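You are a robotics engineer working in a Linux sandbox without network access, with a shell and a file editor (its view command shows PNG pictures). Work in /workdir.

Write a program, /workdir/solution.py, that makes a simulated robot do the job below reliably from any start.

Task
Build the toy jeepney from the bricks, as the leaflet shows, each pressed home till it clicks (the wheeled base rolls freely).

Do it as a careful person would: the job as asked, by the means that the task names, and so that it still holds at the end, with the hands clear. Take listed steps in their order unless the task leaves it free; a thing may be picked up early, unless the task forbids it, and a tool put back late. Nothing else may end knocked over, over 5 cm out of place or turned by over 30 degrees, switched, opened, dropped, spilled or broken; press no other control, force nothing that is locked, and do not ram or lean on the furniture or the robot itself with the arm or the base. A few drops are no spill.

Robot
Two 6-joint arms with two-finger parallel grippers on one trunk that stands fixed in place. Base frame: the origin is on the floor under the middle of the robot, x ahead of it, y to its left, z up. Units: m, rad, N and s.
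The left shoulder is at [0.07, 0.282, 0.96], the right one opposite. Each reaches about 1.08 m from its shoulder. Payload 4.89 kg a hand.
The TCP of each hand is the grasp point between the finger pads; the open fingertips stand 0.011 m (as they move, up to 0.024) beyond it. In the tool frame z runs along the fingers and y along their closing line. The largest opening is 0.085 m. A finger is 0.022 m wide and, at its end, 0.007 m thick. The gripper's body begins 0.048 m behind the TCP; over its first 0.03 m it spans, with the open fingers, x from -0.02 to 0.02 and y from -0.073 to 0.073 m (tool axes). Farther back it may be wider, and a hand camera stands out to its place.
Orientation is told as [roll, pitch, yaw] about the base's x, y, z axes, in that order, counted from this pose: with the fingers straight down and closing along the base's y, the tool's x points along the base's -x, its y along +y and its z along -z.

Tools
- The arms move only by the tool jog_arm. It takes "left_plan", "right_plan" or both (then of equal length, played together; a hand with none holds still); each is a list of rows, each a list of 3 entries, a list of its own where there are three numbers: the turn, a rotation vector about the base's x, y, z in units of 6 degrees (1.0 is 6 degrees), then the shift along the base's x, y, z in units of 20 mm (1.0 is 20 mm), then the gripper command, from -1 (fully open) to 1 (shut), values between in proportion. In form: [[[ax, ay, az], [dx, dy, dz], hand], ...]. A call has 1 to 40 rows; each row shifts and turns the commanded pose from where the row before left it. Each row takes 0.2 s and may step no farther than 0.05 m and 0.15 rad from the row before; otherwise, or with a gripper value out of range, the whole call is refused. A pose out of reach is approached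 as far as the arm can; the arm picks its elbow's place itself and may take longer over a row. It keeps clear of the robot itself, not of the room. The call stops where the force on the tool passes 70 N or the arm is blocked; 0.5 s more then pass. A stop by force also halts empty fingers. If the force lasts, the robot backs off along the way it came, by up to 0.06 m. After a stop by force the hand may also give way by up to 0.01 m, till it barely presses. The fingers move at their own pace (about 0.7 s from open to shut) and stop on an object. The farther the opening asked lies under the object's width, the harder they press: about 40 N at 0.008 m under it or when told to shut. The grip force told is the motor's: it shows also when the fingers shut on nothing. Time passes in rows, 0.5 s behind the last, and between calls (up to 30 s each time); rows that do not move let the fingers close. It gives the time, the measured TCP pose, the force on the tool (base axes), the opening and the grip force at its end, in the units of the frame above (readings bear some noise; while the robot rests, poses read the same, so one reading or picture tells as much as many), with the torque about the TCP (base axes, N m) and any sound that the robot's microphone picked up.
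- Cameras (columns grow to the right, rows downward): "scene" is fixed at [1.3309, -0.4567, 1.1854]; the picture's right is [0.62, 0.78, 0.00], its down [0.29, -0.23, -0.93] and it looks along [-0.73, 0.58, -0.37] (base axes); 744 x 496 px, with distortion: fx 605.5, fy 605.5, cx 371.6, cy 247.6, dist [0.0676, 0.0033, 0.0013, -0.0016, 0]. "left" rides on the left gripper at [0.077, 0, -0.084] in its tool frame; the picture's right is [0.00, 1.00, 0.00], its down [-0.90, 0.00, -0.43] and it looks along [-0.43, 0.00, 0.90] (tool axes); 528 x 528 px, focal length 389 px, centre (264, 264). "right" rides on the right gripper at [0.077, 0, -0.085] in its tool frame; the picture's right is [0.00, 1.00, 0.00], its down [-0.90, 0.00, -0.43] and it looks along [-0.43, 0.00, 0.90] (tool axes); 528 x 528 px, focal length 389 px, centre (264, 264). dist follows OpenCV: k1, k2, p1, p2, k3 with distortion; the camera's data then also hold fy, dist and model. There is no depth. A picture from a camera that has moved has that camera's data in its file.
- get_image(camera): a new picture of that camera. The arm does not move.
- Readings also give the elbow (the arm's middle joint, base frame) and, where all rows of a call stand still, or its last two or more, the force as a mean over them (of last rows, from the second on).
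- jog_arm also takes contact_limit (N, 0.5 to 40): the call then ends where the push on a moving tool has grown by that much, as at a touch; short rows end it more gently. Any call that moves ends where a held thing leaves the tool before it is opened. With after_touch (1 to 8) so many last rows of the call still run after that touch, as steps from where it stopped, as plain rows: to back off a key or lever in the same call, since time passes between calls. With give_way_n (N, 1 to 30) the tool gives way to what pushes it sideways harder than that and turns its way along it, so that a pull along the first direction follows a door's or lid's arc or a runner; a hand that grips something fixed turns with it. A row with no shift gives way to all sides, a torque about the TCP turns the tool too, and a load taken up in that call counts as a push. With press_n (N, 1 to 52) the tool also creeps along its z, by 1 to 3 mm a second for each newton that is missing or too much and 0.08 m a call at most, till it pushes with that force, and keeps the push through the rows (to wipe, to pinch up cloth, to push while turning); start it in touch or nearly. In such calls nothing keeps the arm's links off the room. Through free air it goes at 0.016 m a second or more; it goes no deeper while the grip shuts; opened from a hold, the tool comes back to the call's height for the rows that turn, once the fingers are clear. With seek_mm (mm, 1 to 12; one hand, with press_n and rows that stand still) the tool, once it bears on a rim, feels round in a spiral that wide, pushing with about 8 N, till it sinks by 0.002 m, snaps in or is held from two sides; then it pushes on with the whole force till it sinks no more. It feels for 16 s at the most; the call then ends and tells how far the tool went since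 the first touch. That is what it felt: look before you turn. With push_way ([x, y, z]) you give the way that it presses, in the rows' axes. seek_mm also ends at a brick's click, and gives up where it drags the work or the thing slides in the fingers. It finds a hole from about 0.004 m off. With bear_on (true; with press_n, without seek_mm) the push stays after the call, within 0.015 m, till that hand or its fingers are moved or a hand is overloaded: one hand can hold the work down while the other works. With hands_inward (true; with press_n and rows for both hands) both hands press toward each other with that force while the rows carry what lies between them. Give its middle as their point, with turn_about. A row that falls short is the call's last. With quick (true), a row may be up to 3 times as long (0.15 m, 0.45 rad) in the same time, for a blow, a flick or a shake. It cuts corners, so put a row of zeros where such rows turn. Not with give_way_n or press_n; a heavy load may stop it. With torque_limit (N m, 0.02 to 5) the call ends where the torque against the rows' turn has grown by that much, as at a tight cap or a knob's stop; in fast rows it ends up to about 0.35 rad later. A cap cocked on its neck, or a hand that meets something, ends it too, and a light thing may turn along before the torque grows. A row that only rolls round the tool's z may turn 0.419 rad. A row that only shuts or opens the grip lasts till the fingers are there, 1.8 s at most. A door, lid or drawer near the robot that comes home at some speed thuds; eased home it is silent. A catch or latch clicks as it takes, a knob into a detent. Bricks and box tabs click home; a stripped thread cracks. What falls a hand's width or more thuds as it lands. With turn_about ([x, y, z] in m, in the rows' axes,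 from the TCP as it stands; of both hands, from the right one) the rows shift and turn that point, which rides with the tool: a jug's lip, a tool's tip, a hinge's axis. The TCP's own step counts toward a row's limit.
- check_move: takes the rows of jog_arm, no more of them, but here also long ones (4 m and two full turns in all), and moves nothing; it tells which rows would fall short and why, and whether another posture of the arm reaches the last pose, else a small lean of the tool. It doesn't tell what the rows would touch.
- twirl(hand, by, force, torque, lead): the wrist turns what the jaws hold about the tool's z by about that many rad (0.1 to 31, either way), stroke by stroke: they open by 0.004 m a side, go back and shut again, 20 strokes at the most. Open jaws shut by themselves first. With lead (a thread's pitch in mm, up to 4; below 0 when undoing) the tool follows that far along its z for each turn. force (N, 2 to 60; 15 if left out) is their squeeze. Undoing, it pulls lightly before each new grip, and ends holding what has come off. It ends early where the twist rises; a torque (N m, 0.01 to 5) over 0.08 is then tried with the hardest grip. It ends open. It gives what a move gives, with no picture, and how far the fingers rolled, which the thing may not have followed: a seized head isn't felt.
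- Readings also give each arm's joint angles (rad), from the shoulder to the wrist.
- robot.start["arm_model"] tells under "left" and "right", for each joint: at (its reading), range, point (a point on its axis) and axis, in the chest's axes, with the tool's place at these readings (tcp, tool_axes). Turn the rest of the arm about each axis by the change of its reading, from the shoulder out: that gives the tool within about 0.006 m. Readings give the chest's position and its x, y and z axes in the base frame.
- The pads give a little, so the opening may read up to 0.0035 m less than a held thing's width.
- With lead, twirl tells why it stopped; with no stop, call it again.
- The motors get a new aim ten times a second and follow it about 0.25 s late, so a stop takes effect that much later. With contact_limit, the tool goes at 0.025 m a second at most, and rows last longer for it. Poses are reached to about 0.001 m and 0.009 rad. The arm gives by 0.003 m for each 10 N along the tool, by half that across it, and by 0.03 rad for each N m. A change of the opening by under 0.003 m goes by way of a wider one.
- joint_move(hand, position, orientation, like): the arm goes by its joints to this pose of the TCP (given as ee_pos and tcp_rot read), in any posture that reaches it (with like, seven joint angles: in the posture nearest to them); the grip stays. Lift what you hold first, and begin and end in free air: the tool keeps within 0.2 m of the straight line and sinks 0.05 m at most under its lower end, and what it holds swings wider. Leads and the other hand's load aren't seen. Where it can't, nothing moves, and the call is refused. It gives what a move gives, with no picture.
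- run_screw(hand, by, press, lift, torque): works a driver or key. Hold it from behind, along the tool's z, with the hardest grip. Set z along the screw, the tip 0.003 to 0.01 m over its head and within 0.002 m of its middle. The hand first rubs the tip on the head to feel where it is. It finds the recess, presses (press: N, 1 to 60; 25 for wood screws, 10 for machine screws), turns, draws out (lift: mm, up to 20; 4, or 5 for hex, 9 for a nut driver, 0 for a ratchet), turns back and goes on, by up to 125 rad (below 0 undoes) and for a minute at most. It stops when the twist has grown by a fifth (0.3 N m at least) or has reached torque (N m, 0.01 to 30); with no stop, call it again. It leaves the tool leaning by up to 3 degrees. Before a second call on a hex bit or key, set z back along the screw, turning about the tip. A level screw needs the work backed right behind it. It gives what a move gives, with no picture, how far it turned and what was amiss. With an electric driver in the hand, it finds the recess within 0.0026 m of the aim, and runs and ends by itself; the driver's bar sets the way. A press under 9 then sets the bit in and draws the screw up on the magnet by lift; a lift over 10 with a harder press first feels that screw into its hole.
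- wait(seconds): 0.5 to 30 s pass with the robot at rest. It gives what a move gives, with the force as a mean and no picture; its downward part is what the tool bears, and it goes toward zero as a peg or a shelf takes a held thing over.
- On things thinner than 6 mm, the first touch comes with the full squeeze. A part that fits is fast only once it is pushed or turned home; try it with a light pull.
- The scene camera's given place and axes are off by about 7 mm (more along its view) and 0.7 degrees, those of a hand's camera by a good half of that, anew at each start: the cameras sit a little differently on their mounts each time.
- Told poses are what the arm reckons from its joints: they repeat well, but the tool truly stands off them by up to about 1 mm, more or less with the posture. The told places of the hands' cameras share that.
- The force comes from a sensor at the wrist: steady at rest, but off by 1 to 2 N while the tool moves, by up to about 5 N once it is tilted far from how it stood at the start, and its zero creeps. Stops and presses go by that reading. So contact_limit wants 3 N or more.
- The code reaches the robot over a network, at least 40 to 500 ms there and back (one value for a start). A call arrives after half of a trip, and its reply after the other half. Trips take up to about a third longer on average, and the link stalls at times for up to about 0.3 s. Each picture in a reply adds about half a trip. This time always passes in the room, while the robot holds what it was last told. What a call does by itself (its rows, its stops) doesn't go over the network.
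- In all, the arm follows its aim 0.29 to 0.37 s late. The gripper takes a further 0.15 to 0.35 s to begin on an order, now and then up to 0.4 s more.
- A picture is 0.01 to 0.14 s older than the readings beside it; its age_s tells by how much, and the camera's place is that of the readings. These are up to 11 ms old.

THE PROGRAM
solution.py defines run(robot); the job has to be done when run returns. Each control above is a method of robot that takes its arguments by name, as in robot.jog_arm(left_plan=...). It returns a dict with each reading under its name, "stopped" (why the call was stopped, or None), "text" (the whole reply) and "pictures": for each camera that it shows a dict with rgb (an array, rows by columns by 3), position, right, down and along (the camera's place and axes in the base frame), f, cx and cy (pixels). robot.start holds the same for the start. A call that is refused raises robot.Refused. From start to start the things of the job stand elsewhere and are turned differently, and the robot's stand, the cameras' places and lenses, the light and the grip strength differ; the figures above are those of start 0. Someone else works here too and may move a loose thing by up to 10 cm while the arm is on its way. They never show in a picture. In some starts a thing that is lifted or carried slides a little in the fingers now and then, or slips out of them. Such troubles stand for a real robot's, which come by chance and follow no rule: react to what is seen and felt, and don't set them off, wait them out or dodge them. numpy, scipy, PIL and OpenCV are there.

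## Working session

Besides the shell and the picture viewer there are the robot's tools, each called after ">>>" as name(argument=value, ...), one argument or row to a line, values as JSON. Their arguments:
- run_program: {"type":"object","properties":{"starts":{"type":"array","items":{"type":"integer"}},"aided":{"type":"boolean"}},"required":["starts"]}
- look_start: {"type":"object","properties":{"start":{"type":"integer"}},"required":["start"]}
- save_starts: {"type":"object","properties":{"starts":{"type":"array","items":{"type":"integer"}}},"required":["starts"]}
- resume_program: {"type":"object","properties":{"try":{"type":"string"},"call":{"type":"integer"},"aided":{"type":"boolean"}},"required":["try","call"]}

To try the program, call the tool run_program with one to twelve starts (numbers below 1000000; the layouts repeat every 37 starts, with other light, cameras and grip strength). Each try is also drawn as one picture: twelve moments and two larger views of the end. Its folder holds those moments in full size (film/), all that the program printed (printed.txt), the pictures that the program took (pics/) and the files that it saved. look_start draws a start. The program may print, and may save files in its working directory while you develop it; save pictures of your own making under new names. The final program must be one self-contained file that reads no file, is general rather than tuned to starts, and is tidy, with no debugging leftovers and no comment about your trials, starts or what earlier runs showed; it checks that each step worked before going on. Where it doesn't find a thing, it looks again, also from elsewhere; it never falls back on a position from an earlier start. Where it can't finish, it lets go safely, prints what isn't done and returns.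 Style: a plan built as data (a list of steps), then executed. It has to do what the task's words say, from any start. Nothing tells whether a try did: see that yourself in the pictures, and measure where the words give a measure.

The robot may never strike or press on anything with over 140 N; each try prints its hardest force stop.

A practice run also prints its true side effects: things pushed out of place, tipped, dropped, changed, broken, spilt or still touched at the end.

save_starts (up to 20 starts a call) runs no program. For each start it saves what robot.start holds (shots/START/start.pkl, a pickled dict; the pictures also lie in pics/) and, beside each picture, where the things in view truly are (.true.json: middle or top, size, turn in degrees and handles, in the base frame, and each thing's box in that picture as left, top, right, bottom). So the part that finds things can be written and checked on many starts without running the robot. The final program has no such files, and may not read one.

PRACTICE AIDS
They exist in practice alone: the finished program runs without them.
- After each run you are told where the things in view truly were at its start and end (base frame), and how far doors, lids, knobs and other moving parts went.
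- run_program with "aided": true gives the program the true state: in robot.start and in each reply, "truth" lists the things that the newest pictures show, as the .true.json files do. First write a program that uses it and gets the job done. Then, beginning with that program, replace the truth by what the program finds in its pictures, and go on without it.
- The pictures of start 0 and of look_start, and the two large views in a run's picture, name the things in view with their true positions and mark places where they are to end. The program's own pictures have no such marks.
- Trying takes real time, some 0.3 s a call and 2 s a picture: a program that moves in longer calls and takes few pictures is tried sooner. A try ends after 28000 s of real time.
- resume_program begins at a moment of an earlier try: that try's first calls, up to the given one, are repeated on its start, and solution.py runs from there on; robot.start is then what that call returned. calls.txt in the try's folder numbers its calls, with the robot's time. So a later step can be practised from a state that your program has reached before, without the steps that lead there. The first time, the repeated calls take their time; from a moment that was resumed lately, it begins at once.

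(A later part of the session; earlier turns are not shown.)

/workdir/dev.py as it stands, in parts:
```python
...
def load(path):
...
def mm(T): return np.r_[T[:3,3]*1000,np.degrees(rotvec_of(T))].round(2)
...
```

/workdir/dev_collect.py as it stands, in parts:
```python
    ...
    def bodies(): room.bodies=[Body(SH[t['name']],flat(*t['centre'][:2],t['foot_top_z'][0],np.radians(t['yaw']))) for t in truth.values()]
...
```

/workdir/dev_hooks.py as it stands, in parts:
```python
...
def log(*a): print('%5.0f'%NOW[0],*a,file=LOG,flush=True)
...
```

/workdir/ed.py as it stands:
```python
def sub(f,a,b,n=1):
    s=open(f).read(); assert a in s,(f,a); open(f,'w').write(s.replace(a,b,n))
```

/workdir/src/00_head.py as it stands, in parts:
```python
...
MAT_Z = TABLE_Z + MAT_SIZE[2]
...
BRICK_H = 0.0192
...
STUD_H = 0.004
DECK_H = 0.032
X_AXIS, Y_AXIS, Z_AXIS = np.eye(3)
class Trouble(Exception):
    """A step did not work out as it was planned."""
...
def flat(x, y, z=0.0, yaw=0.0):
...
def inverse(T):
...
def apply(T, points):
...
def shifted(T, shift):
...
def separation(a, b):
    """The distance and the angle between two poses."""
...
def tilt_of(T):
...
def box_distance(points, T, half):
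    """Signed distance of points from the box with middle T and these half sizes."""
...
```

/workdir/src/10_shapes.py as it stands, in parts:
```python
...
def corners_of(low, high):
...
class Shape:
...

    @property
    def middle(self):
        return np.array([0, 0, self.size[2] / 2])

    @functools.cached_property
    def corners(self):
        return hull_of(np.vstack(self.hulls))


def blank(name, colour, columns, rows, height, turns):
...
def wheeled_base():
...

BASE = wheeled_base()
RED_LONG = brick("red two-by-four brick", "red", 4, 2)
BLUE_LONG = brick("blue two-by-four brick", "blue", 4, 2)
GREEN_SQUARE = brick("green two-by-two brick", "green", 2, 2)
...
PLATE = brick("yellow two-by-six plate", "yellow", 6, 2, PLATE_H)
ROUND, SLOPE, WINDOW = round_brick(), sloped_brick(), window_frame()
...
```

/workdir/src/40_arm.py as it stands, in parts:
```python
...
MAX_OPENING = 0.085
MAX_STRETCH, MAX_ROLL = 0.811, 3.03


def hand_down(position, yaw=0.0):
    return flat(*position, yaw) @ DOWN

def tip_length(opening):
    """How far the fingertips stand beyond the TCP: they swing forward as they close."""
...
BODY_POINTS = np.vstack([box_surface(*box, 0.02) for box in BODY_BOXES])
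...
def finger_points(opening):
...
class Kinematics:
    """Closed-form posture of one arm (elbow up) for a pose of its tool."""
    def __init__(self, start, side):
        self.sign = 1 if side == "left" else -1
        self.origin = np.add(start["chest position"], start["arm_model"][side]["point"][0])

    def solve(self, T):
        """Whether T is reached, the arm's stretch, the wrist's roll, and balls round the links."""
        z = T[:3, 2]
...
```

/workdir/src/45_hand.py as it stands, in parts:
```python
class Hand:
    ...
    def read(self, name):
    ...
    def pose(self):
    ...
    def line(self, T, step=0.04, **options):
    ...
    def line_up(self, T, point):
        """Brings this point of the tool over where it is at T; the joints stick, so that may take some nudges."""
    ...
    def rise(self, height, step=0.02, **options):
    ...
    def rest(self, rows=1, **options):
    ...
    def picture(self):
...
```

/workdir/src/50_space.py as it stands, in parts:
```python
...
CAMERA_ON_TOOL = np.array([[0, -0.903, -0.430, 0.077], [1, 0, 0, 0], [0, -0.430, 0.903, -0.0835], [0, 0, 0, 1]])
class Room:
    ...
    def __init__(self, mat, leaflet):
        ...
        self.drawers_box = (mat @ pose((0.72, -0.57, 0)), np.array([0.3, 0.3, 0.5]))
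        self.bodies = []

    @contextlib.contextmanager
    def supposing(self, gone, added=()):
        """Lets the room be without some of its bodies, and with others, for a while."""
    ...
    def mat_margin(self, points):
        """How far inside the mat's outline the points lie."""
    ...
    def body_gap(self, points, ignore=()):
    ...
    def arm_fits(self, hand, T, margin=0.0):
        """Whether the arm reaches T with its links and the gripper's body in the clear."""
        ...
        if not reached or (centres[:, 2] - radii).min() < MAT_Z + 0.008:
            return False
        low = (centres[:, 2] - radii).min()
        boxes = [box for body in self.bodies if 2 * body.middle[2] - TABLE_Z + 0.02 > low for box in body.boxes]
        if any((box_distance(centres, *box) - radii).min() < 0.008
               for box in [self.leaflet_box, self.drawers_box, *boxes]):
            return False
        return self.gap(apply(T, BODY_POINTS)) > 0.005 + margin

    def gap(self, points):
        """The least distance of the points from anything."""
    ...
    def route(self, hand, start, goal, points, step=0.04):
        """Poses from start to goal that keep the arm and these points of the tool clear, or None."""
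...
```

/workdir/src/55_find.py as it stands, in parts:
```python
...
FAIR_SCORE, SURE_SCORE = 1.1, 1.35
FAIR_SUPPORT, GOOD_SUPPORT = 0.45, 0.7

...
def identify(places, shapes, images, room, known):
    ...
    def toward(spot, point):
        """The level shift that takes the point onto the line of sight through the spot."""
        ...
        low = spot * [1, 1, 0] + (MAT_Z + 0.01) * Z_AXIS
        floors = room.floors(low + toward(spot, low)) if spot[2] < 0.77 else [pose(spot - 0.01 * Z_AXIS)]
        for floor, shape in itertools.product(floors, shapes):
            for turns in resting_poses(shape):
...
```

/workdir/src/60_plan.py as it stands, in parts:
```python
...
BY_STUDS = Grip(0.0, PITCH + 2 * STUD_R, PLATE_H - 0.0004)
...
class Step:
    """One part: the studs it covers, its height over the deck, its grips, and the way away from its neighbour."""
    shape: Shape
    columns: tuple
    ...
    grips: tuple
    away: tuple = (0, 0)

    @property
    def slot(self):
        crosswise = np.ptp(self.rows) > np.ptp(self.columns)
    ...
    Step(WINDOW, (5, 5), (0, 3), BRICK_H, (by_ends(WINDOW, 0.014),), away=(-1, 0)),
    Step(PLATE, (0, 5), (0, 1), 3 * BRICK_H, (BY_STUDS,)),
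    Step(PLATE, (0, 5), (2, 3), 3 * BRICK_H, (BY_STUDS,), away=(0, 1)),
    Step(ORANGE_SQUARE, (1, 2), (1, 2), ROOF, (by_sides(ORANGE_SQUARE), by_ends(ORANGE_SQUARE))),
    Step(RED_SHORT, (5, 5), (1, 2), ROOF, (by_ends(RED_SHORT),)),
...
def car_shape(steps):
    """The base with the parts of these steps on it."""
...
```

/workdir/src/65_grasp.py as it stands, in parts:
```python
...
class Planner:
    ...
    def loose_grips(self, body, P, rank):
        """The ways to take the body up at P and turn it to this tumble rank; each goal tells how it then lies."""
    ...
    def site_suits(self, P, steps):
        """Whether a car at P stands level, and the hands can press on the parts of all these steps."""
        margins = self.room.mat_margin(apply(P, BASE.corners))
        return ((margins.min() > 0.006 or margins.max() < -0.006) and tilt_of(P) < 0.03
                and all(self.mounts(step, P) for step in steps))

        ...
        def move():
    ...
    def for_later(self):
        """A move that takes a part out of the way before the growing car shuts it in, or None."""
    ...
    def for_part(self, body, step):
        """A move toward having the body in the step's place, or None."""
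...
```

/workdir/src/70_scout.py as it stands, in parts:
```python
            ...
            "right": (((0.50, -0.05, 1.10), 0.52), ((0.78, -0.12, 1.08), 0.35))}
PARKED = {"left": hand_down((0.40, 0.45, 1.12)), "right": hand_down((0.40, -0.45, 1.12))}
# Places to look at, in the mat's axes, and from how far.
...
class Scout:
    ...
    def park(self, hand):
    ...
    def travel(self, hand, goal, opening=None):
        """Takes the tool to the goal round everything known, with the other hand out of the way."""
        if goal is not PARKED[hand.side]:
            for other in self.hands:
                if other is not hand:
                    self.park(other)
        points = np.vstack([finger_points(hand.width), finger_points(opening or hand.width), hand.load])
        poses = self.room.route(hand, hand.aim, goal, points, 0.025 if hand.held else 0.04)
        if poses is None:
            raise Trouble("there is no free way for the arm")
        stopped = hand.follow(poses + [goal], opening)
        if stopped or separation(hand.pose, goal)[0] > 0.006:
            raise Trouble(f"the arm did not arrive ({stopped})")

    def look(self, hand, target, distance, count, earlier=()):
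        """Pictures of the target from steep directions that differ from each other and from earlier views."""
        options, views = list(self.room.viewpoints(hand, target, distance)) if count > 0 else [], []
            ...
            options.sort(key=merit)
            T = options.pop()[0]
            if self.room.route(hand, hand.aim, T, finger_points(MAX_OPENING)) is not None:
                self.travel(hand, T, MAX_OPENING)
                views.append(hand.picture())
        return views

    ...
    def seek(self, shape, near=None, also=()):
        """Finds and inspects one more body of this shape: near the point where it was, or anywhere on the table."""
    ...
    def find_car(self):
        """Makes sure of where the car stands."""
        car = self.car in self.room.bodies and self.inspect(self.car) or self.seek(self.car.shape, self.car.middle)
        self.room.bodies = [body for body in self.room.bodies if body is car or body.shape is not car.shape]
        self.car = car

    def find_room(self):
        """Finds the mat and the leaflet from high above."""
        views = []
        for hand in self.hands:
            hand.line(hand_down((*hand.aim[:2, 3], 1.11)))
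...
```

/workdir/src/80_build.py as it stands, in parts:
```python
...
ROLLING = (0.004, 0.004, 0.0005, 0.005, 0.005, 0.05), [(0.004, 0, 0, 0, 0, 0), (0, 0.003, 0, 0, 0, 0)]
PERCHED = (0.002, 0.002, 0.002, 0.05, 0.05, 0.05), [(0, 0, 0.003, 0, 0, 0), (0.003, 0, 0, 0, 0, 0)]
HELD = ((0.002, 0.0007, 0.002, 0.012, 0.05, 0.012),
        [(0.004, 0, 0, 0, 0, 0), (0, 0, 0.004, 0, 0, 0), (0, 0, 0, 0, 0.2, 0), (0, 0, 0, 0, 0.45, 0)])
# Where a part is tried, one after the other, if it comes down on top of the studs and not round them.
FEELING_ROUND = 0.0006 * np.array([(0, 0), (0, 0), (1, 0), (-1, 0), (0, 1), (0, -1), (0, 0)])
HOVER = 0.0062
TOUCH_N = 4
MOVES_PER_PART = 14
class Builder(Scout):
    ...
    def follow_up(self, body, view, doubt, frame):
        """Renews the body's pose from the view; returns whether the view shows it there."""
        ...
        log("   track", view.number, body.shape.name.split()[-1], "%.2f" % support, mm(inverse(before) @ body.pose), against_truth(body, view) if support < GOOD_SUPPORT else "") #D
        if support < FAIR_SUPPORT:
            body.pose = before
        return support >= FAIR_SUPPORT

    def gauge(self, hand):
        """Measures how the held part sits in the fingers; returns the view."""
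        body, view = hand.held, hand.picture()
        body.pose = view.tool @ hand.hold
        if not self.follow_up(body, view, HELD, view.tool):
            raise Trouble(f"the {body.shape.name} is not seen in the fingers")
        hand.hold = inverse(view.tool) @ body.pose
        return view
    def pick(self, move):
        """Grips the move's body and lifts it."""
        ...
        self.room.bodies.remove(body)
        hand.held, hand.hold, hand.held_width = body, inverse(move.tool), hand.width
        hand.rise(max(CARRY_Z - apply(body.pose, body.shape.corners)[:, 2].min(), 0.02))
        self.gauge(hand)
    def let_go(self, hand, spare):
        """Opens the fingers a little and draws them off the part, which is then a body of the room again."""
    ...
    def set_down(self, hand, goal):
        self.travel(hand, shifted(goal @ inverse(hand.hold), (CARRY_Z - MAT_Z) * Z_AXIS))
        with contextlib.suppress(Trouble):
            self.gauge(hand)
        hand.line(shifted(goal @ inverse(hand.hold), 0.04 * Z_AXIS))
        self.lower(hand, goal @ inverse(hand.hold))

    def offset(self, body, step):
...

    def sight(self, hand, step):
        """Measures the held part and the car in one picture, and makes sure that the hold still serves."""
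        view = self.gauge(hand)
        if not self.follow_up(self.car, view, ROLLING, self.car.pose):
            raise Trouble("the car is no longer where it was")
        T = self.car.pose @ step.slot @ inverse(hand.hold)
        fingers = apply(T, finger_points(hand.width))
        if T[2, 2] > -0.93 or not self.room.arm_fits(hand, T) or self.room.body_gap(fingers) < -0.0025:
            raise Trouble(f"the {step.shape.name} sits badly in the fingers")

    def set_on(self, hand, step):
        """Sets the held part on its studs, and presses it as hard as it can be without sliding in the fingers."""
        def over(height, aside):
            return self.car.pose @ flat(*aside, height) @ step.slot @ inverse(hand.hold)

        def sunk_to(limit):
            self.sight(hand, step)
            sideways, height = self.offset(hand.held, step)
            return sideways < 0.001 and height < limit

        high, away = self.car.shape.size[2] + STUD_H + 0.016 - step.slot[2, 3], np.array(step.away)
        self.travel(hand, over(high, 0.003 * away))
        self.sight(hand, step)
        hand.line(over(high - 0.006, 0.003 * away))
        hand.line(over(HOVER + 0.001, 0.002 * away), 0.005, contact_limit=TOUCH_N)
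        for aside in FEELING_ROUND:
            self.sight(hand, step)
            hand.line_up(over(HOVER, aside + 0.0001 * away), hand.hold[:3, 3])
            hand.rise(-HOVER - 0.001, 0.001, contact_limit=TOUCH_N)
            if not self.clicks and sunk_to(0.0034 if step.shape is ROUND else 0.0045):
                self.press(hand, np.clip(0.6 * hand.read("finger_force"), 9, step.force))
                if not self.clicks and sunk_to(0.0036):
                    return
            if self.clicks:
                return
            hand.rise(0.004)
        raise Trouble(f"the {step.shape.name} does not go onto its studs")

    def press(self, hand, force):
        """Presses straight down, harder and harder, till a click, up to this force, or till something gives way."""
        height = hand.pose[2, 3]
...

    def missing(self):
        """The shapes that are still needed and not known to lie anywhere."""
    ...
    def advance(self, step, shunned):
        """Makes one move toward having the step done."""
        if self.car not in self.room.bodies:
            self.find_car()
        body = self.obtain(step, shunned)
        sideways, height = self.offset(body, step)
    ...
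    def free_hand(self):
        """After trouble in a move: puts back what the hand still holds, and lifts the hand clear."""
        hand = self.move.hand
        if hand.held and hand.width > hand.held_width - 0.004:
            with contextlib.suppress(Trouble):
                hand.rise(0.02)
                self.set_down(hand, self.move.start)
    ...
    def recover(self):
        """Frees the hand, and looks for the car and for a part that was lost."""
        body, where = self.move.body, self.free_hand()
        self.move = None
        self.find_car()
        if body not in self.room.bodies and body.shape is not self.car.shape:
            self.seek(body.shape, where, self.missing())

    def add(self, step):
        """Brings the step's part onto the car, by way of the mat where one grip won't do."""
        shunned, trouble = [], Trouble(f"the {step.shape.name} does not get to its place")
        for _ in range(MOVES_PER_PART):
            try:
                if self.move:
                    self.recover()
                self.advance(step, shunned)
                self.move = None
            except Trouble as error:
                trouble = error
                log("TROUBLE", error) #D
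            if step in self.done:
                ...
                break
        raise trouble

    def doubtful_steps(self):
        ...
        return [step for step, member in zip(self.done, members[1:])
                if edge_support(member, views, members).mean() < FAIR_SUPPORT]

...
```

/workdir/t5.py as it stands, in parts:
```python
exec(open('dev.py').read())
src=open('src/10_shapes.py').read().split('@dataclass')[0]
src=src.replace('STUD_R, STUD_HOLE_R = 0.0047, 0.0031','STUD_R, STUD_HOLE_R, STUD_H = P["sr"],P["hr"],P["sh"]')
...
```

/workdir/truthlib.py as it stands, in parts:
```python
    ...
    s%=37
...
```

View /tmp/z.png

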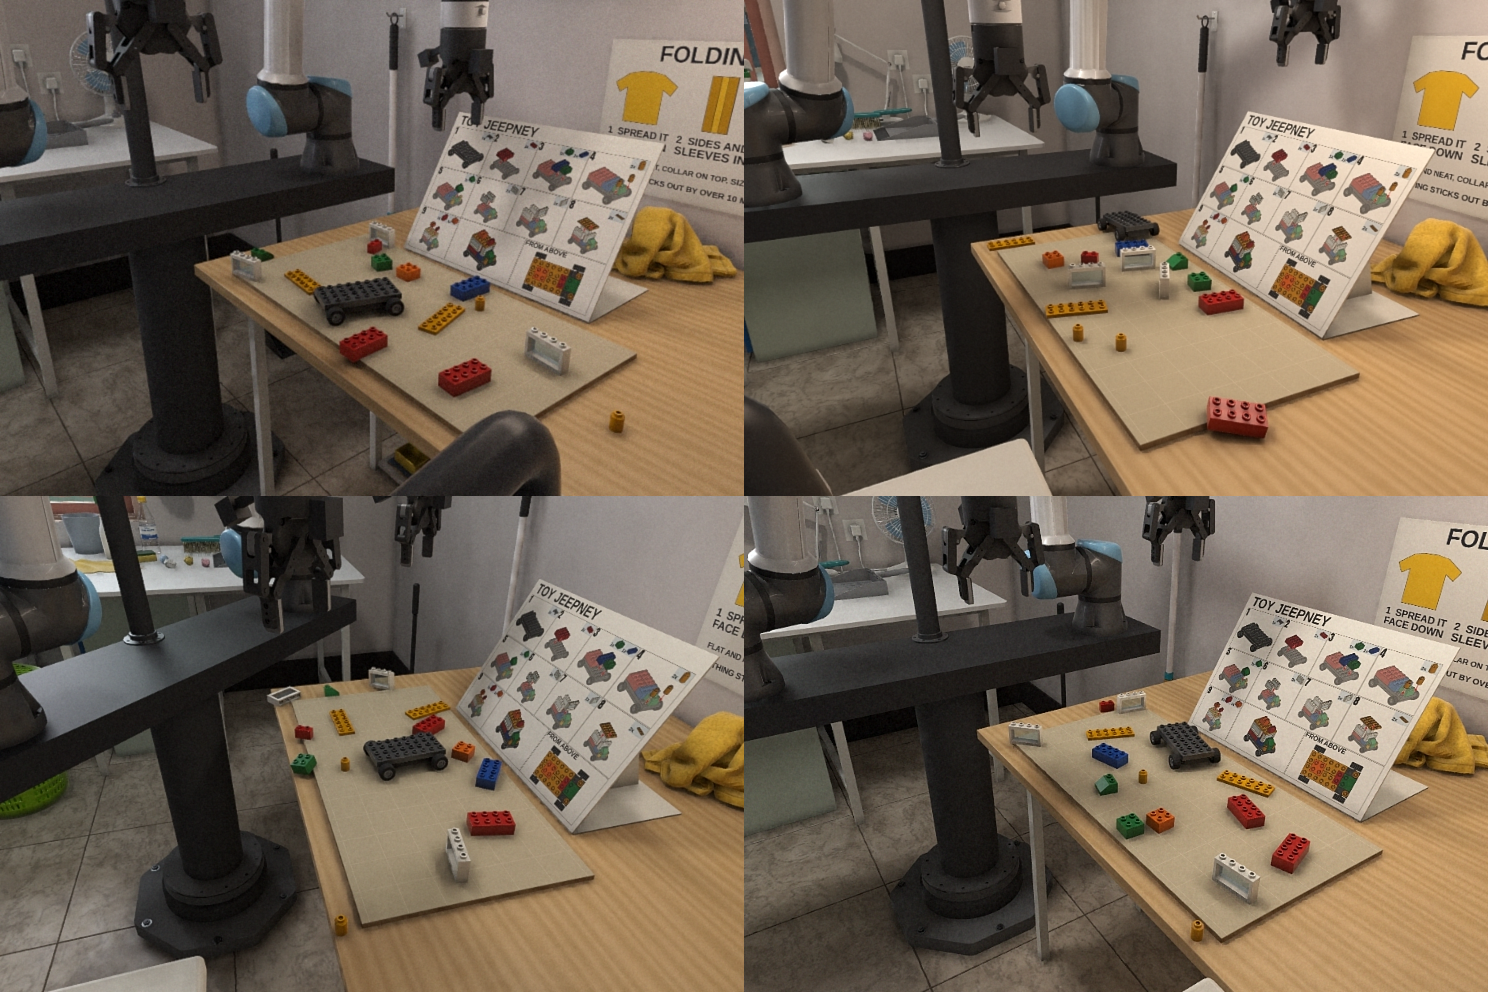

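```bash
cd /workdir; python3 - <<'E'
exec(open('dev.py').read())
R=pickle.load(open('runs/017_start0/room.pkl','rb'))
for side,s in (('left',1),('right',-1)):
    K=Kinematics(R['start'],side); r=K.solve(hand_down((0.36,0.48*s,1.27))); print(r[:3]); print(r[3][[0,4,9,14,19]])
E
sed -n 1,68p src/30_room.py
```

```text
(np.True_, np.float64(0.5791260068164699), np.float64(0.6508291371773327))
[[-0.027  0.354  1.379  0.055]
 [ 0.199  0.526  1.512  0.055]
 [ 0.28   0.419  1.512  0.065]
 [ 0.36   0.48   1.512  0.062]
 [ 0.36   0.48   1.392  0.046]]
(np.True_, np.float64(0.5791128167188009), np.float64(-0.650250706975234))
[[-0.027 -0.354  1.379  0.055]
 [ 0.199 -0.526  1.512  0.055]
 [ 0.28  -0.419  1.512  0.065]
 [ 0.36  -0.48   1.512  0.062]
 [ 0.36  -0.48   1.392  0.046]]
# ---------------------------------------------------------------- mat and leaflet

LEAFLET_WIDTH, LEAFLET_LENGTH, LEAFLET_LEAN = 0.42, 0.305, np.radians(30)
LEAFLET_FACE = pose(rotvec=(np.pi / 2 - LEAFLET_LEAN, 0, 0))


def rectangle_rim(half_x, half_y, inset, count=14):
    """Points along a rectangle's four sides, set in from them by inset."""
    t = np.linspace(-0.9, 0.9, count)
    one, zero = np.ones(count), np.zeros(count)
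    sides = [np.c_[t * half_x, s * (half_y - inset) * one, zero] for s in (1, -1)]
    return np.vstack(sides + [np.c_[s * (half_x - inset) * one, t * half_y, zero] for s in (1, -1)])


def best_outline(views, feature, rim, centre, spans, steps):
    """The (x, y, yaw) near centre where feature is higher just inside the rim than just outside."""
    centre, spans, steps = (np.array(a, float) for a in (centre, spans, steps))
    images = [feature(view) for view in views]
    for _ in range(3):
        axes = [c + np.arange(-span, span + 1e-9, step) for c, span, step in zip(centre, spans, steps)]
        shifts = np.stack(np.meshgrid(axes[0], axes[1], [0.0]), -1).reshape(-1, 1, 3)
        best = (-np.inf, None)
        for yaw in axes[2]:
            inner, outer = (apply(flat(0, 0, TABLE_Z, yaw), rim(s * max(0.7 * steps[0], 0.003))) + shifts
                            for s in (1, -1))
            total, count = 0, 0
            for view, image in zip(views, images):
                (a, seen_a), (b, seen_b) = (view.lookup(image, view.project(p)) for p in (inner, outer))
                total = total + np.clip(a - b, -0.3, 1) * (seen_a & seen_b)
                count = count + (seen_a & seen_b)
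            scores = (total / (count + 0.5)).mean(axis=1)
            if scores.max() > best[0]:
                best = (scores.max(), np.append(shifts[scores.argmax(), 0, :2], yaw))
        centre, spans, steps = best[1], 1.5 * steps, steps / 2.5
    return best[0], flat(centre[0], centre[1], TABLE_Z, centre[2])


def find_mat(views):
    """The beige mat is less red than the wood all round it."""
    def rim(inset):
        return rectangle_rim(*MAT_SIZE[:2] / 2, inset) + [0, 0, MAT_SIZE[2]]

    def paleness(view):
        return cv2.blur(view.log[..., 1] - view.log[..., 0], (3, 3)) / 0.12

    return best_outline(views, paleness, rim, (0.70, 0.05, 0), (0.24, 0.32, np.pi / 2), (0.016, 0.016, 0.06))


def colour_of_mat(views, mat):
    grid = np.stack(np.meshgrid(np.linspace(-0.29, 0.29, 40), np.linspace(-0.14, 0.14, 20), [MAT_SIZE[2]]), -1)
    samples = [view.lookup(view.log, view.project(apply(mat, grid))) for view in views]
    return np.median(np.vstack([colours[seen] for colours, seen in samples]), axis=0)


def find_leaflet(views, mat):
    """The leaflet leans back from one long side of the mat; its pose is that of its lower edge."""
    def rim(inset):
        points = rectangle_rim(LEAFLET_WIDTH / 2, LEAFLET_LENGTH / 2, inset)
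        return apply(LEAFLET_FACE, points + [0, LEAFLET_LENGTH / 2, 0])

    def whiteness(view):
        return cv2.blur(view.log[..., 2] - view.log[..., 0], (3, 3)) / 0.35

    sides = [mat @ flat(0, 0, 0, turn) @ flat(0, MAT_SIZE[1] / 2 + 0.03) for turn in (0, np.pi)]
    return max((best_outline(views, whiteness, rim, (*T[:2, 3], yaw_of(T)), (0.14, 0.14, 0.15), (0.014, 0.014, 0.05))
                for T in sides), key=lambda found: found[0])
```

```bash
cd /workdir; python3 - <<'E'
from ed import sub
sub('src/40_arm.py','''        self.origin = np.add(start["chest position"], start["arm_model"][side]["point"][0])
''','''        self.origin = np.add(start["chest position"], start["arm_model"][side]["point"][0])
        self.robot_boxes = [(pose(np.multiply(middle, (1, -self.sign, 1))), np.array(half))
                            for middle, half in ROBOT_BOXES]
''')
sub('src/40_arm.py','''MAX_STRETCH, MAX_ROLL = 0.811, 3.03
''','''MAX_STRETCH, MAX_ROLL = 0.811, 3.03
# The crossbeam, the mast and the parked left arm, as (middle, half sizes).
ROBOT_BOXES = (((0.05, 0, 0.77), (0.11, 0.52, 0.035)), ((0.02, 0, 1.2), (0.04, 0.04, 0.5)),
               ((0.01, 0.38, 1.15), (0.15, 0.18, 0.35)), ((0.28, 0.47, 1.42), (0.17, 0.12, 0.18)))
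''')
sub('src/50_space.py','''        self.bodies = []

''','''        self.bodies = []
        self.barred = []

''')
sub('src/50_space.py','''            return False
        low = (centres[:, 2] - radii).min()
''','''            return False
        if any(who is hand and np.less(separation(T, other), (0.03, 0.1)).all() for who, other in self.barred):
            return False
        low, housing = (centres[:, 2] - radii).min(), apply(T, BODY_POINTS)
''')
sub('src/50_space.py','''               for box in [self.leaflet_box, self.drawers_box, *boxes]):
            return False
        return self.gap(apply(T, BODY_POINTS)) > 0.005 + margin
''','''               for box in [self.leaflet_box, self.drawers_box, *hand.arm.robot_boxes, *boxes]):
            return False
        return min(self.gap(housing), box_distance(housing, *hand.arm.robot_boxes[0]).min()) > 0.005 + margin
''')
sub('src/70_scout.py','''PARKED = {"left": hand_down((0.40, 0.45, 1.12)), "right": hand_down((0.40, -0.45, 1.12))}''',
'''PARKED = {"left": hand_down((0.36, 0.48, 1.27)), "right": hand_down((0.36, -0.48, 1.27))}''')
sub('src/70_scout.py','''        if stopped or separation(hand.pose, goal)[0] > 0.006:
            raise Trouble(f"the arm did not arrive ({stopped})")
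''','''        if stopped or separation(hand.pose, goal)[0] > 0.006:
            if separation(hand.pose, goal)[0] > 0.006 and goal is not PARKED[hand.side]:
                self.room.barred.append((hand, goal))
            raise Trouble("the arm did not arrive")
''')
sub('src/70_scout.py','''            T = options.pop()[0]
            if self.room.route(hand, hand.aim, T, finger_points(MAX_OPENING)) is not None:
                self.travel(hand, T, MAX_OPENING)
                views.append(hand.picture())
''','''            with contextlib.suppress(Trouble):
                self.travel(hand, options.pop()[0], MAX_OPENING)
                views.append(hand.picture())
''')
sub('src/70_scout.py','''        if goal is not PARKED[hand.side]:
            for other in self.hands:
                if other is not hand:
                    self.park(other)
        points = np.vstack([finger_points(hand.width), finger_points(opening or hand.width), hand.load])
        poses = self.room.route(hand, hand.aim, goal, points, 0.025 if hand.held else 0.04)
        if poses is None:
            raise Trouble("there is no free way for the arm")
''','''        points = np.vstack([finger_points(hand.width), finger_points(opening or hand.width), hand.load])
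        poses = self.room.route(hand, hand.aim, goal, points, 0.025 if hand.held else 0.04)
        if poses is None:
            raise Trouble("there is no free way for the arm")
        for other in self.hands:
            if other is not hand and goal is not PARKED[hand.side]:
                self.park(other)
''')
sub('src/70_scout.py','''        """Makes sure of where the car stands."""
''','''        """Makes sure of where the car stands; a part that lay on it is taken to have gone along."""
        before = self.car.pose
''')
sub('src/70_scout.py','''        self.car = car

    def find_room''','''        self.car = car
        for body in self.room.bodies:
            if body is not car and box_distance(body.middle, before @ pose((0, 0, 0.08)), (0.064, 0.032, 0.045)) < 0:
                body.pose = car.pose @ inverse(before) @ body.pose

    def find_room''')
sub('src/55_find.py','''        floors = room.floors(low + toward(spot, low)) if spot[2] < 0.77 else [pose(spot - 0.01 * Z_AXIS)]
''','''        raised = spot[2] > MAT_Z + DECK_H + 0.008 and BASE.colour not in shapes[0].colour
        floors = [pose(spot - 0.01 * Z_AXIS)] if raised else room.floors(low + toward(spot, low))
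''')
sub('src/65_grasp.py','''        margins = self.room.mat_margin(apply(P, BASE.corners))
        return ((margins.min() > 0.006 or margins.max() < -0.006) and tilt_of(P) < 0.03
''','''        margins, drift = self.room.mat_margin(apply(P, WHEELS)), 0.005 + 0.001 * len(steps)
        return ((margins.min() > drift or margins.max() < -drift) and tilt_of(P) < 0.03
''')
sub('src/10_shapes.py','''BASE = wheeled_base()
''','''BASE = wheeled_base()
WHEELS = corners_of((-0.049, -0.046, 0), (0.049, 0.046, 0))
''')
sub('src/60_plan.py','''    """One part: the studs it covers, its height over the deck, its grips, and the way away from its neighbour."""
''','''    """One part: the studs it covers, its height over the deck and its grips.

    away points from its neighbour, and bearing from its middle to the studs that carry it.  gentle is for
    a grip in which a finger would wedge between the neighbour's studs if the part were pressed home in it.
    """
''')
sub('src/60_plan.py','''    away: tuple = (0, 0)
''','''    away: tuple = (0, 0)
    bearing: tuple = (0, 0)
    gentle: bool = False
''')
sub('src/60_plan.py','''    @property
    def force(self):
        """The hardest press that the part's studs can need; more could tip the car and shoot it away."""
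        return min(6 + 6 * (np.ptp(self.columns) + 1) * (np.ptp(self.rows) + 1), 45)
''','''    @property
    def studs(self):
        return (np.ptp(self.columns) + 1) * (np.ptp(self.rows) + 1)

    @property
    def force(self):
        """The hardest press that the part's studs can need; more could tip the car and shoot it away."""
        return min(2 + 6 * self.studs, 45)
''')
sub('src/60_plan.py','''    Step(PLATE, (0, 5), (0, 1), 3 * BRICK_H, (BY_STUDS,)),
    Step(PLATE, (0, 5), (2, 3), 3 * BRICK_H, (BY_STUDS,), away=(0, 1)),
''','''    Step(PLATE, (0, 5), (0, 1), 3 * BRICK_H, (BY_STUDS,), bearing=(0.002, -0.002)),
    Step(PLATE, (0, 5), (2, 3), 3 * BRICK_H, (BY_STUDS,), away=(0, 1), bearing=(0.002, 0.002), gentle=True),
''')
f='src/80_build.py'
sub(f,'''HELD = ((0.002, 0.0007, 0.002, 0.012, 0.05, 0.012),
        [(0.004, 0, 0, 0, 0, 0), (0, 0, 0.004, 0, 0, 0), (0, 0, 0, 0, 0.2, 0), (0, 0, 0, 0, 0.45, 0)])
''','''HELD = (0.0007, 0.0007, 0.0007, 0.012, 0.03, 0.012), [(0, 0, 0.004, 0, 0, 0)]
SLID = ((0.0006, 0.0007, 0.004, 0.012, 0.05, 0.012),
        [(0.004, 0, 0, 0, 0, 0), (0, 0, 0.004, 0, 0, 0), (0, 0, 0, 0, 0.2, 0), (0, 0, 0, 0, 0.45, 0)])
''')
sub(f,'FEELING_ROUND = 0.0006 * np.array([(0, 0), (0, 0), (1, 0), (-1, 0), (0, 1), (0, -1), (0, 0)])','FEELING_ROUND = 0.0005 * np.array([(0, 0), (0, 0), (0, 0), (1, 0), (-1, 0), (0, 1), (0, -1)])')
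sub(f,'''        if support < FAIR_SUPPORT:
            body.pose = before
        return support >= FAIR_SUPPORT
''','''        seen = support > (CAR_SUPPORT if body is self.car else FAIR_SUPPORT)
        if not seen:
            body.pose = before
        return seen
''')
sub('src/55_find.py','FAIR_SUPPORT, GOOD_SUPPORT = 0.45, 0.7','POOR_SUPPORT, FAIR_SUPPORT, CAR_SUPPORT, GOOD_SUPPORT = 0.38, 0.45, 0.54, 0.7')
sub(f,'views, members).mean() < FAIR_SUPPORT]','views, members).mean() < POOR_SUPPORT]')
sub(f,'''        body.pose = view.tool @ hand.hold
        if not self.follow_up(body, view, HELD, view.tool):
            raise Trouble(f"the {body.shape.name} is not seen in the fingers")
''','''        for doubt in (HELD, SLID):
            body.pose = before = view.tool @ hand.hold
            seen = self.follow_up(body, view, doubt, view.tool)
            if seen and separation(body.pose, before)[0] < 0.0012:
                break
        if not seen:
            raise Trouble(f"the {body.shape.name} is not seen in the fingers")
''')
sub(f,'''        hand.held, hand.hold, hand.held_width = body, inverse(move.tool), hand.width
''','''        missed = (inverse(hand.pose) @ T)[:3, 3] * [1, 0, move.width != BY_STUDS.width]
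        hand.held, hand.hold, hand.held_width = body, shifted(inverse(move.tool), missed), hand.width
''')
s=open(f).read(); a=s.index('    def sight(self'); b=s.index('    def missing(self)')
s=s[:a]+'''    def sight(self, hand, step):
        """Measures the held part and the car in one picture; returns how far the part is off its slot."""
        view = self.gauge(hand)
        if not self.follow_up(self.car, view, ROLLING, self.car.pose):
            raise Trouble("the car is no longer where it was")
        T = self.car.pose @ step.slot @ inverse(hand.hold)
        fingers = apply(T, finger_points(hand.width))
        if T[2, 2] > -0.93 or not self.room.arm_fits(hand, T) or self.room.body_gap(fingers) < -0.0025:
            raise Trouble(f"the {step.shape.name} sits badly in the fingers")
        return self.offset(hand.held, step)

    def set_on(self, hand, step):
        """Sets the held part on its studs, and presses it as hard as it can be without sliding in the fingers."""
        def over(height, aside):
            return self.car.pose @ flat(*aside, height) @ step.slot @ inverse(hand.hold)

        high, away = self.car.shape.size[2] + STUD_H + 0.016 - step.slot[2, 3], np.array(step.away)
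        force = 9 if step.gentle else np.clip(0.7 * hand.read("finger_force"), 9, step.force + 4)
        self.travel(hand, over(high, 0.003 * away))
        self.sight(hand, step)
        hand.line(over(high - 0.006, 0.003 * away))
        hand.line(over(HOVER + 0.001, 0.002 * away), 0.005, contact_limit=TOUCH_N)
        for aside in FEELING_ROUND:
            self.sight(hand, step)
            hand.line_up(over(HOVER, aside + 0.0001 * away), hand.hold[:3, 3])
            hand.rise(-HOVER - 0.001, 0.001, contact_limit=TOUCH_N)
            if self.clicks:
                return
            sideways, height = self.sight(hand, step)
            if sideways < 0.001 and height < (0.0034 if step.shape is ROUND else 0.0046):
                self.press(hand, force)
                if self.clicks:
                    return
                # A part that needs more force than that only has to have slipped over the tops of its studs.
                sideways, height = self.sight(hand, step)
                if sideways < 0.001 and height < (0.0036 if force < 4 * step.studs - 3 else 0.0015):
                    return
            # The part stands on top of the studs, and that tells its distance from the camera better than a picture.
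            ray = CAMERA_ON_TOOL[:3, 3] - apply(hand.hold, step.shape.middle)
            if abs(height - STUD_H) < 0.0025:
                hand.hold = shifted(hand.hold, ray / ray[2] * (height - STUD_H))
            hand.rise(0.004)
        raise Trouble(f"the {step.shape.name} does not go onto its studs")

    def press(self, hand, force):
        """Presses straight down, harder and harder, till a click, up to this force, or till something gives way."""
        height = hand.pose[2, 3]
        for level in [*np.arange(14, force - 3, 10), force]:
            hand.rest(5, press_n=float(level), push_way=[0, 0, -1], bear_on=True)
            log("  press %.0f" % level, hand.force, len(self.clicks), "sunk %.1f" % (1000 * (height - hand.pose[2, 3]))) #D
            if height - hand.pose[2, 3] > 0.007:
                return
            if self.clicks:
                break
        hand.rest(2, press_n=float(level), push_way=[0, 0, -1])
        log("  eased", hand.read("ft_force"), len(self.clicks)) #D

    def press_with_tips(self, hand, step, tool):
        """Presses on the top of a part that sits on its studs, with the fingers shut."""
        T = self.car.pose @ flat(*step.bearing) @ step.slot @ tool
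        T[2, 3] += step.shape.size[2] + STUD_H + tip_length(0) - tool[2, 3]
        self.travel(hand, shifted(T, 0.02 * Z_AXIS))
        hand.rest(opening=0)
        hand.line(shifted(T, -0.002 * Z_AXIS), 0.003, contact_limit=TOUCH_N)
        if not self.clicks:
            self.press(hand, step.force)
        hand.rise(0.03)
        hand.rest(opening=0.06)

    def press_home(self, hand, body, step, tool):
        """Looks at a part that stands on its studs, and presses till it has clicked and is flush."""
        for presses in range(4):
            view, before = hand.picture(), self.car.pose
            if not self.follow_up(self.car, view, ROLLING, before):
                break
            body.pose = self.car.pose @ (step.slot if self.clicks or presses else inverse(before) @ body.pose)
            if not self.follow_up(body, view, PERCHED, body.pose):
                break
            sideways, height = self.offset(body, step)
            if sideways < 0.002 and height < (0.002 if self.clicks else 0.001 if presses == 3 else -np.inf):
                self.room.bodies.remove(body)
                self.done.append(step)
                self.clicks.clear()
                self.car.shape = car_shape(self.done)
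                return
            if sideways > 0.0015 or height > 0.0039 or presses == 3:
                break
            self.clicks.clear()
            self.press_with_tips(hand, step, tool)
        raise Trouble(f"the {step.shape.name} did not go home")

'''+s[b:]
open(f,'w').write(s)
sub(f,'''        if self.car not in self.room.bodies:
            self.find_car()
        body = self.obtain''','''        body = self.obtain''')
sub(f,'''        body, where = self.move.body, self.free_hand()
        self.move = None
        self.find_car()
        if body not in self.room.bodies and body.shape is not self.car.shape:
            self.seek(body.shape, where, self.missing())
''','''        body, where = (self.move.body, self.free_hand()) if self.move else (self.car, None)
        self.move = None
        self.find_car()
        if body not in self.room.bodies and body.shape is not self.car.shape:
            self.seek(body.shape, where, self.missing())
''')
sub(f,'''        shunned, trouble = [], Trouble(f"the {step.shape.name} does not get to its place")
        for _ in range(MOVES_PER_PART):
            try:
                if self.move:
                    self.recover()
                self.advance(step, shunned)
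                self.move = None
            except Trouble as error:
                trouble = error
''','''        shunned, trouble = [], None
        for _ in range(MOVES_PER_PART):
            try:
                if trouble:
                    self.recover()
                self.advance(step, shunned)
                self.move = trouble = None
            except Trouble as error:
                trouble = error
''')
sub(f,'''        raise trouble
''','''        raise trouble or Trouble(f"the {step.shape.name} does not get to its place")
''')
E
sed -n '/def advance/,/def free_hand/p' src/80_build.py; cat t16.py | head -50
```

```text
    def advance(self, step, shunned):
        """Makes one move toward having the step done."""
        body = self.obtain(step, shunned)
        sideways, height = self.offset(body, step)
        mounts = Planner(self.room, self.hands, self.car).mounts(step, self.car.pose)
        if mounts and sideways < 0.0015 and height < 0.003:
            hand, tool, _, _ = min(mounts, key=lambda mount: mount[3])
            self.travel(hand, shifted(self.car.pose @ step.slot @ tool, 0.045 * Z_AXIS), 0.06)
            return self.press_home(hand, body, step, tool)
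        move = self.choose(body, step)
        if not move:
            shunned.append(body.middle)
            raise Trouble(f"no hand can take the {step.shape.name} to its place")
        log("move", move.body.shape.name, move.hand.side, "direct" if move.goal is None else mm(move.goal), "tool tilt %.0f" % np.degrees(np.pi - tilt_of(move.start @ move.tool))) #D
        self.move, hand = move, move.hand
        self.pick(move)
        if move.goal is None:
            self.clicks.clear()
            self.set_on(hand, step)
            self.let_go(hand, 0.005)
            self.press_home(hand, move.body, step, move.tool)
        else:
            self.set_down(hand, move.goal)
            if move.body is self.car:
                self.find_car()

    def free_hand(self):
exec(open('dev.py').read())
import types
def planner_for(s,mat,lf,bodies):
    st=pickle.load(open(f'shots/{s}/start.pkl','rb'))
    hands=[types.SimpleNamespace(side=k,arm=Kinematics(st,k)) for k in ('left','right')]
    room=Room(mat,lf); room.bodies=bodies
    car=[b for b in bodies if b.shape is BASE][0]
    return Planner(room,hands,car)
def simulate(P,verbose=True):
    room,car=P.room,P.car; done=[]; out=[]
    for step in PLAN:
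        for n in range(6):
            t=time.time(); m=None; b=car
            if not P.site_suits(car.pose,PLAN[len(done):]): m=P.for_car(PLAN[len(done):])
            else:
                b=min((b for b in room.bodies if b.shape is step.shape),key=lambda b:np.linalg.norm(b.middle-car.middle)); m=P.for_part(b,step)
            t=time.time()-t
            if not m: out.append(f'FAIL[{step.shape.name} {b.middle.round(3)} tilt {np.degrees(tilt_of(b.pose)):.0f} {t:.0f}s]'); b is car or room.bodies.remove(b); break
            if m.goal is None: out.append(m.hand.side[0]+('' if m.opening-m.width>.015 else '!' if m.opening-m.width>.009 else '!!')); room.bodies.remove(m.body); break
            out.append(f"({'CLEAR ' if m.body.shape is not step.shape else ''}{m.body.shape.name.split()[0]} {m.body.shape.name.split()[1][:10]} {m.hand.side[0]} {np.degrees(np.pi-tilt_of(m.start@m.tool)):.0f}>{np.degrees(np.pi-tilt_of(m.goal@m.tool)):.0f} {t:.0f}s)"); m.body.pose=m.goal
        else: out.append('LOOP')
        done.append(step); car.shape=car_shape(done)
    return ' '.join(out)
if __name__=='__main__':
  for s in [int(a) for a in sys.argv[1:]] or RUNS:
    H,V,B,mat=loadcal(s); lf=find_leaflet([v for v in V if v.tag=='over'],mat)[1]
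    print(s,len(B),simulate(planner_for(s,mat,lf,B)),flush=True)
```

```bash
cd /workdir; python3 - <<'E'
from ed import sub
f='src/80_build.py'
sub(f,'''            if sideways < 0.002 and height < (0.002 if self.clicks else 0.001 if presses == 3 else -np.inf):
''','''            if sideways < 0.002 and (self.clicks and height < 0.0025 or presses == 3 and height < 0.001):
''')
sub(f,'''            if sideways > 0.0015 or height > 0.0039 or presses == 3:
                break
            self.clicks.clear()
''','''            if sideways > 0.0015 or height > 0.0039 or presses == 3 or self.clicks:
                break
''')
sub(f,'''        hand = self.move.hand
        if hand.held and hand.width''','''        hand = self.move.hand
        if hand.held and self.clicks:
            self.let_go(hand, 0.005)
        if hand.held and hand.width''')
sub(f,'''        self.move, hand = move, move.hand
        self.pick(move)
        if move.goal is None:
            self.clicks.clear()
''','''        self.move, hand = move, move.hand
        self.clicks.clear()
        self.pick(move)
        if move.goal is None:
''')
E
(timeout 550 python3 t18.py $(seq 0 2 36) > /tmp/a.txt 2>&1 &  timeout 550 python3 t18.py $(seq 1 2 35) > /tmp/b.txt 2>&1; wait); cat /tmp/a.txt /tmp/b.txt | sort -n | sed 's/two-by-//g; s/one-by-//g' | cut -c1-250
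```

```text
0 l l l l l (yellow round l 32>32 0s) l l! l r l l l l l
1 (red fou l 25>25 0s) l (red fou r 38>38 0s) l l l l l l l r r (yellow six r 15>15 0s) l l l l
2 l r r l l l l l l l l l l l
3 (red fou r 25>25 0s) l (red fou r 38>38 0s) r l r l r l l l l l l l r
4 l (red fou l 38>38 0s) l l l l l l! l l r (yellow six l 32>32 0s) l l l l
5 (CLEAR wheeled base l 0>0 0s) l (red fou l 15>15 0s) l r r l (yellow round r 44>44 1s) l l r l (white window l 25>25 0s) l l l l r
6 l (red fou l 38>38 0s) l l l l l r (white window l 15>15 0s) l r l l l l (red two l 44>46 0s) l
7 l (CLEAR white window l 15>15 1s) (red fou r 32>32 0s) l l l (yellow round l 15>15 1s) l (yellow round r 15>15 1s) l l l l l (yellow six r 38>38 0s) l l l l
8 l l l l (yellow round l 15>15 1s) l (yellow round r 38>38 1s) l l l l r l l l l
9 (CLEAR wheeled base l 0>0 0s) l r (blue fou l 15>15 0s) l l l (yellow round r 32>32 1s) l l l l r l l l l
10 l l (blue fou r 32>32 0s) l l l l l (white window r 25>25 0s) l l l l l l l
11 l (red fou r 25>25 0s) l l l l l l l l r l r l l
12 (CLEAR wheeled base l 0>0 0s) r r r l l l r l l r l l l l
13 l (red fou r 0>0 0s) l (blue fou r 25>25 0s) l (green two r 15>15 0s) l l (yellow round r 0>0 3s) l l l (white window l 25>25 0s) l l l l l l
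14 l l (blue fou r 25>25 0s) l!! l l l r (white window l 0>0 0s) l l r l l l l
15 r r l r r r l r l r r l l (red two r 0>0 1s) r
16 (CLEAR wheeled base r 0>0 2s) r l (blue fou l 32>32 0s) l l l l l l l l r l l r
17 (CLEAR wheeled base l 0>0 0s) (red fou l 32>32 0s) l (red fou r 15>15 0s) l (blue fou r 0>0 0s) l l (yellow round r 15>15 1s) l FAIL[yellow round brick [ 1.083 -0.166  0.73 ] tilt 0 2s] l l l (white window l 25>25 0s) l (yellow six l 15>15 0s) l l
18 (CLEAR wheeled base r 0>0 0s) r l l l r (yellow round l 15>15 1s) l r r r (white window l 32>32 0s) l r l l l
19 r r r r r r r r r (white window l 44>46 0s) r r r r!! r
20 r r r l l (yellow round r 44>46 0s) r l l r l l l l l
21 r l r l r r l l l r (yellow six l 15>15 0s) l l l (red two l 15>15 0s) l
22 l (CLEAR yellow round r 0>0 2s) (red fou r 50>50 0s) l l l l (yellow round r 25>25 1s) l l l l l l r l r
23 r r l l l r l l l l l l l l
24 r r r l r r l!! l l l l l! l l
25 l l l l l r r l l r l l l l
26 l (red fou l 15>15 0s) l (blue fou r 25>25 0s) l l l l (green sloped r 15>15 0s) l l l l l r l l
27 (red fou r 15>15 2s) l (CLEAR yellow round r 15>15 3s) (red fou r 15>15 1s) l l l (yellow round l 38>52 0s) l (yellow round r 15>15 1s) l l (white window l 15>15 0s) l l (white window l 0>0 0s) (white window l 44>46 0s) l l l l l
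28 (CLEAR wheeled base r 0>0 1s) l (red fou l 32>32 0s) l l l l l l l l l l l l l
29 l (red fou l 15>15 0s) l (blue fou r 25>25 0s) l l!! l r l l l r l l l FAIL[red two brick [0.461 0.193 0.739] tilt 0 0s]
30 (CLEAR wheeled base l 15>15 0s) r r l l r (yellow round r 15>15 1s) r l r r r r r l r
31 l (red fou l 25>25 0s) l r l r l l l l l r l l l
32 (CLEAR wheeled base r 0>0 0s) l l l l r r l l l (white window l 25>25 0s) l l l l (red two r 15>15 0s) l
33 r r l l l r l l l r l l r l
34 l (red fou r 25>25 0s) l (blue fou r 15>15 0s) l l (yellow round l 25>25 1s) l (yellow round r 15>15 1s) l l (white window l 0>0 0s) l l l l FAIL[yellow six plate [0.471 0.149 0.723] tilt 0 0s] l l
35 l (red fou l 15>15 0s) l! l r l l (green sloped r 0>0 1s) l!! l l l l r l l
36 l (red fou l 25>25 0s) l (blue fou r 25>25 0s) r r l r r l l (white window r 38>38 0s) l l l l l
```

```bash
cd /workdir; python3 - <<'E'
from ed import sub
sub('t16.py',"m=P.for_part(b,step)","m=step.shape is WINDOW and P.for_later() or P.for_part(b,step)")
E
python3 t18.py 29 34 | cut -c1-250; cat t19.py; python3 - <<'E'
import sys; sys.argv=['x']
exec(open('/workdir/t18.py').read())
mat,lf,B=layout(17); print(mm(mat)); P=planner_for(17,mat,lf,B)
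b=max((b for b in B if b.shape is ROUND),key=lambda b:b.middle[0]); print(b.middle,apply(inverse(mat),b.middle))
print(len(list(P.loose_grips(b,b.pose,0))))
P.room.drawers_box=(pose((5,5,5)),np.ones(3)*.1); print([(m.hand.side,round(np.degrees(np.pi-tilt_of(m.start@m.tool)))) for m in P.loose_grips(b,b.pose,0)])
print([ (o.shape.name,o.middle) for o in B if np.linalg.norm(o.middle-b.middle)<.2])
E
cp shots/17/pics/*scene.png /tmp/z.png
```

```text
29 l (red two-by-fou l 15>15 0s) l (blue two-by-fou r 25>25 0s) l l!! l r l (CLEAR red one-by-two l 15>15 0s) l l r l l l (red one-by-two l 0>0 0s) l
34 l (red two-by-fou r 25>25 0s) l (blue two-by-fou r 15>15 0s) l l (yellow round l 25>25 1s) l (yellow round r 15>15 1s) l l (white window l 0>0 0s) l l l l FAIL[yellow two-by-six plate [0.471 0.149 0.723] tilt 0 0s] l l
A=list(__import__('sys').argv); __import__('sys').argv=A[:1]; exec(open('t18.py').read())
def why(s,xy,n=4,P=None):
    if P is None: P=planner_for(s,*layout(s))
    room=P.room; b=min(room.bodies,key=lambda b:np.linalg.norm(b.middle[:2]-xy))
    G=list(P.loose_grips(b,b.pose,0))
    print(s,b.shape.name,b.middle,'yaw %.0f'%np.degrees(yaw_of(b.pose)),'margin %.3f'%room.mat_margin(b.middle),'grips',len(G),'spots',len(P.free_spots(b,())),'near',sorted(round(float(np.linalg.norm(o.middle-b.middle)),3) for o in room.bodies if o is not b)[:2])
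    rows=[]
    for (axis,width),sign,pitch in itertools.product(closing_lines(b.shape,b.pose),(1,-1),PITCHES):
        T,c=P.grip_at(b.shape,b.pose,sign*axis,width,pitch,0)
        if not c: continue
        for h in P.hands:
            r,st,roll,balls=h.arm.solve(T); pts=apply(T,BODY_POINTS)
            if room.ground_gap(pts)>.005 and (balls[:,2]-balls[:,3]).min()>MAT_Z: rows.append((st,f'  {h.side[0]} w{width*1000:.0f} s{sign} p{np.degrees(pitch):.0f} st {st:.3f} roll {roll:.2f} ballz {(balls[:,2]-balls[:,3]).min()-MAT_Z:.3f} leaf {(box_distance(balls[:, :3], *room.leaflet_box) - balls[:, 3]).min():.3f} body {room.body_gap(pts):.3f} fg {room.body_gap(apply(T,finger_points(width+.005)),[b]):.4f} {room.ground_gap(apply(T,finger_points(width+.005))):.4f} {P.reaches(h,T)}'))
    for r in sorted(rows)[:n]: print(r[1])
    for m in G[:2]: print('   setdowns',[len(list(P.set_downs(m,sp))) for sp in P.free_spots(b,())[:20]])
if len(A)==1:
    why(3,(1.038,-.071)); why(4,(1.014,-.006),2); why(6,(1.047,.063)); why(7,(.989,.013),2); why(22,(1.042,-.038)); why(7,(.617,-.011),2); why(29,(.461,.193),2); why(34,(.471,.149),2)
[855.2  109.84 720.     0.     0.   -46.48]
[ 1.083 -0.166  0.73 ] [ 0.357 -0.025  0.01 ]
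0
[('right', 44), ('right', 50)]
[('red two-by-four brick', array([ 0.904, -0.131,  0.739])), ('yellow round brick', array([ 1.083, -0.166,  0.73 ])), ('yellow round brick', array([ 0.92 , -0.191,  0.739]))]
```

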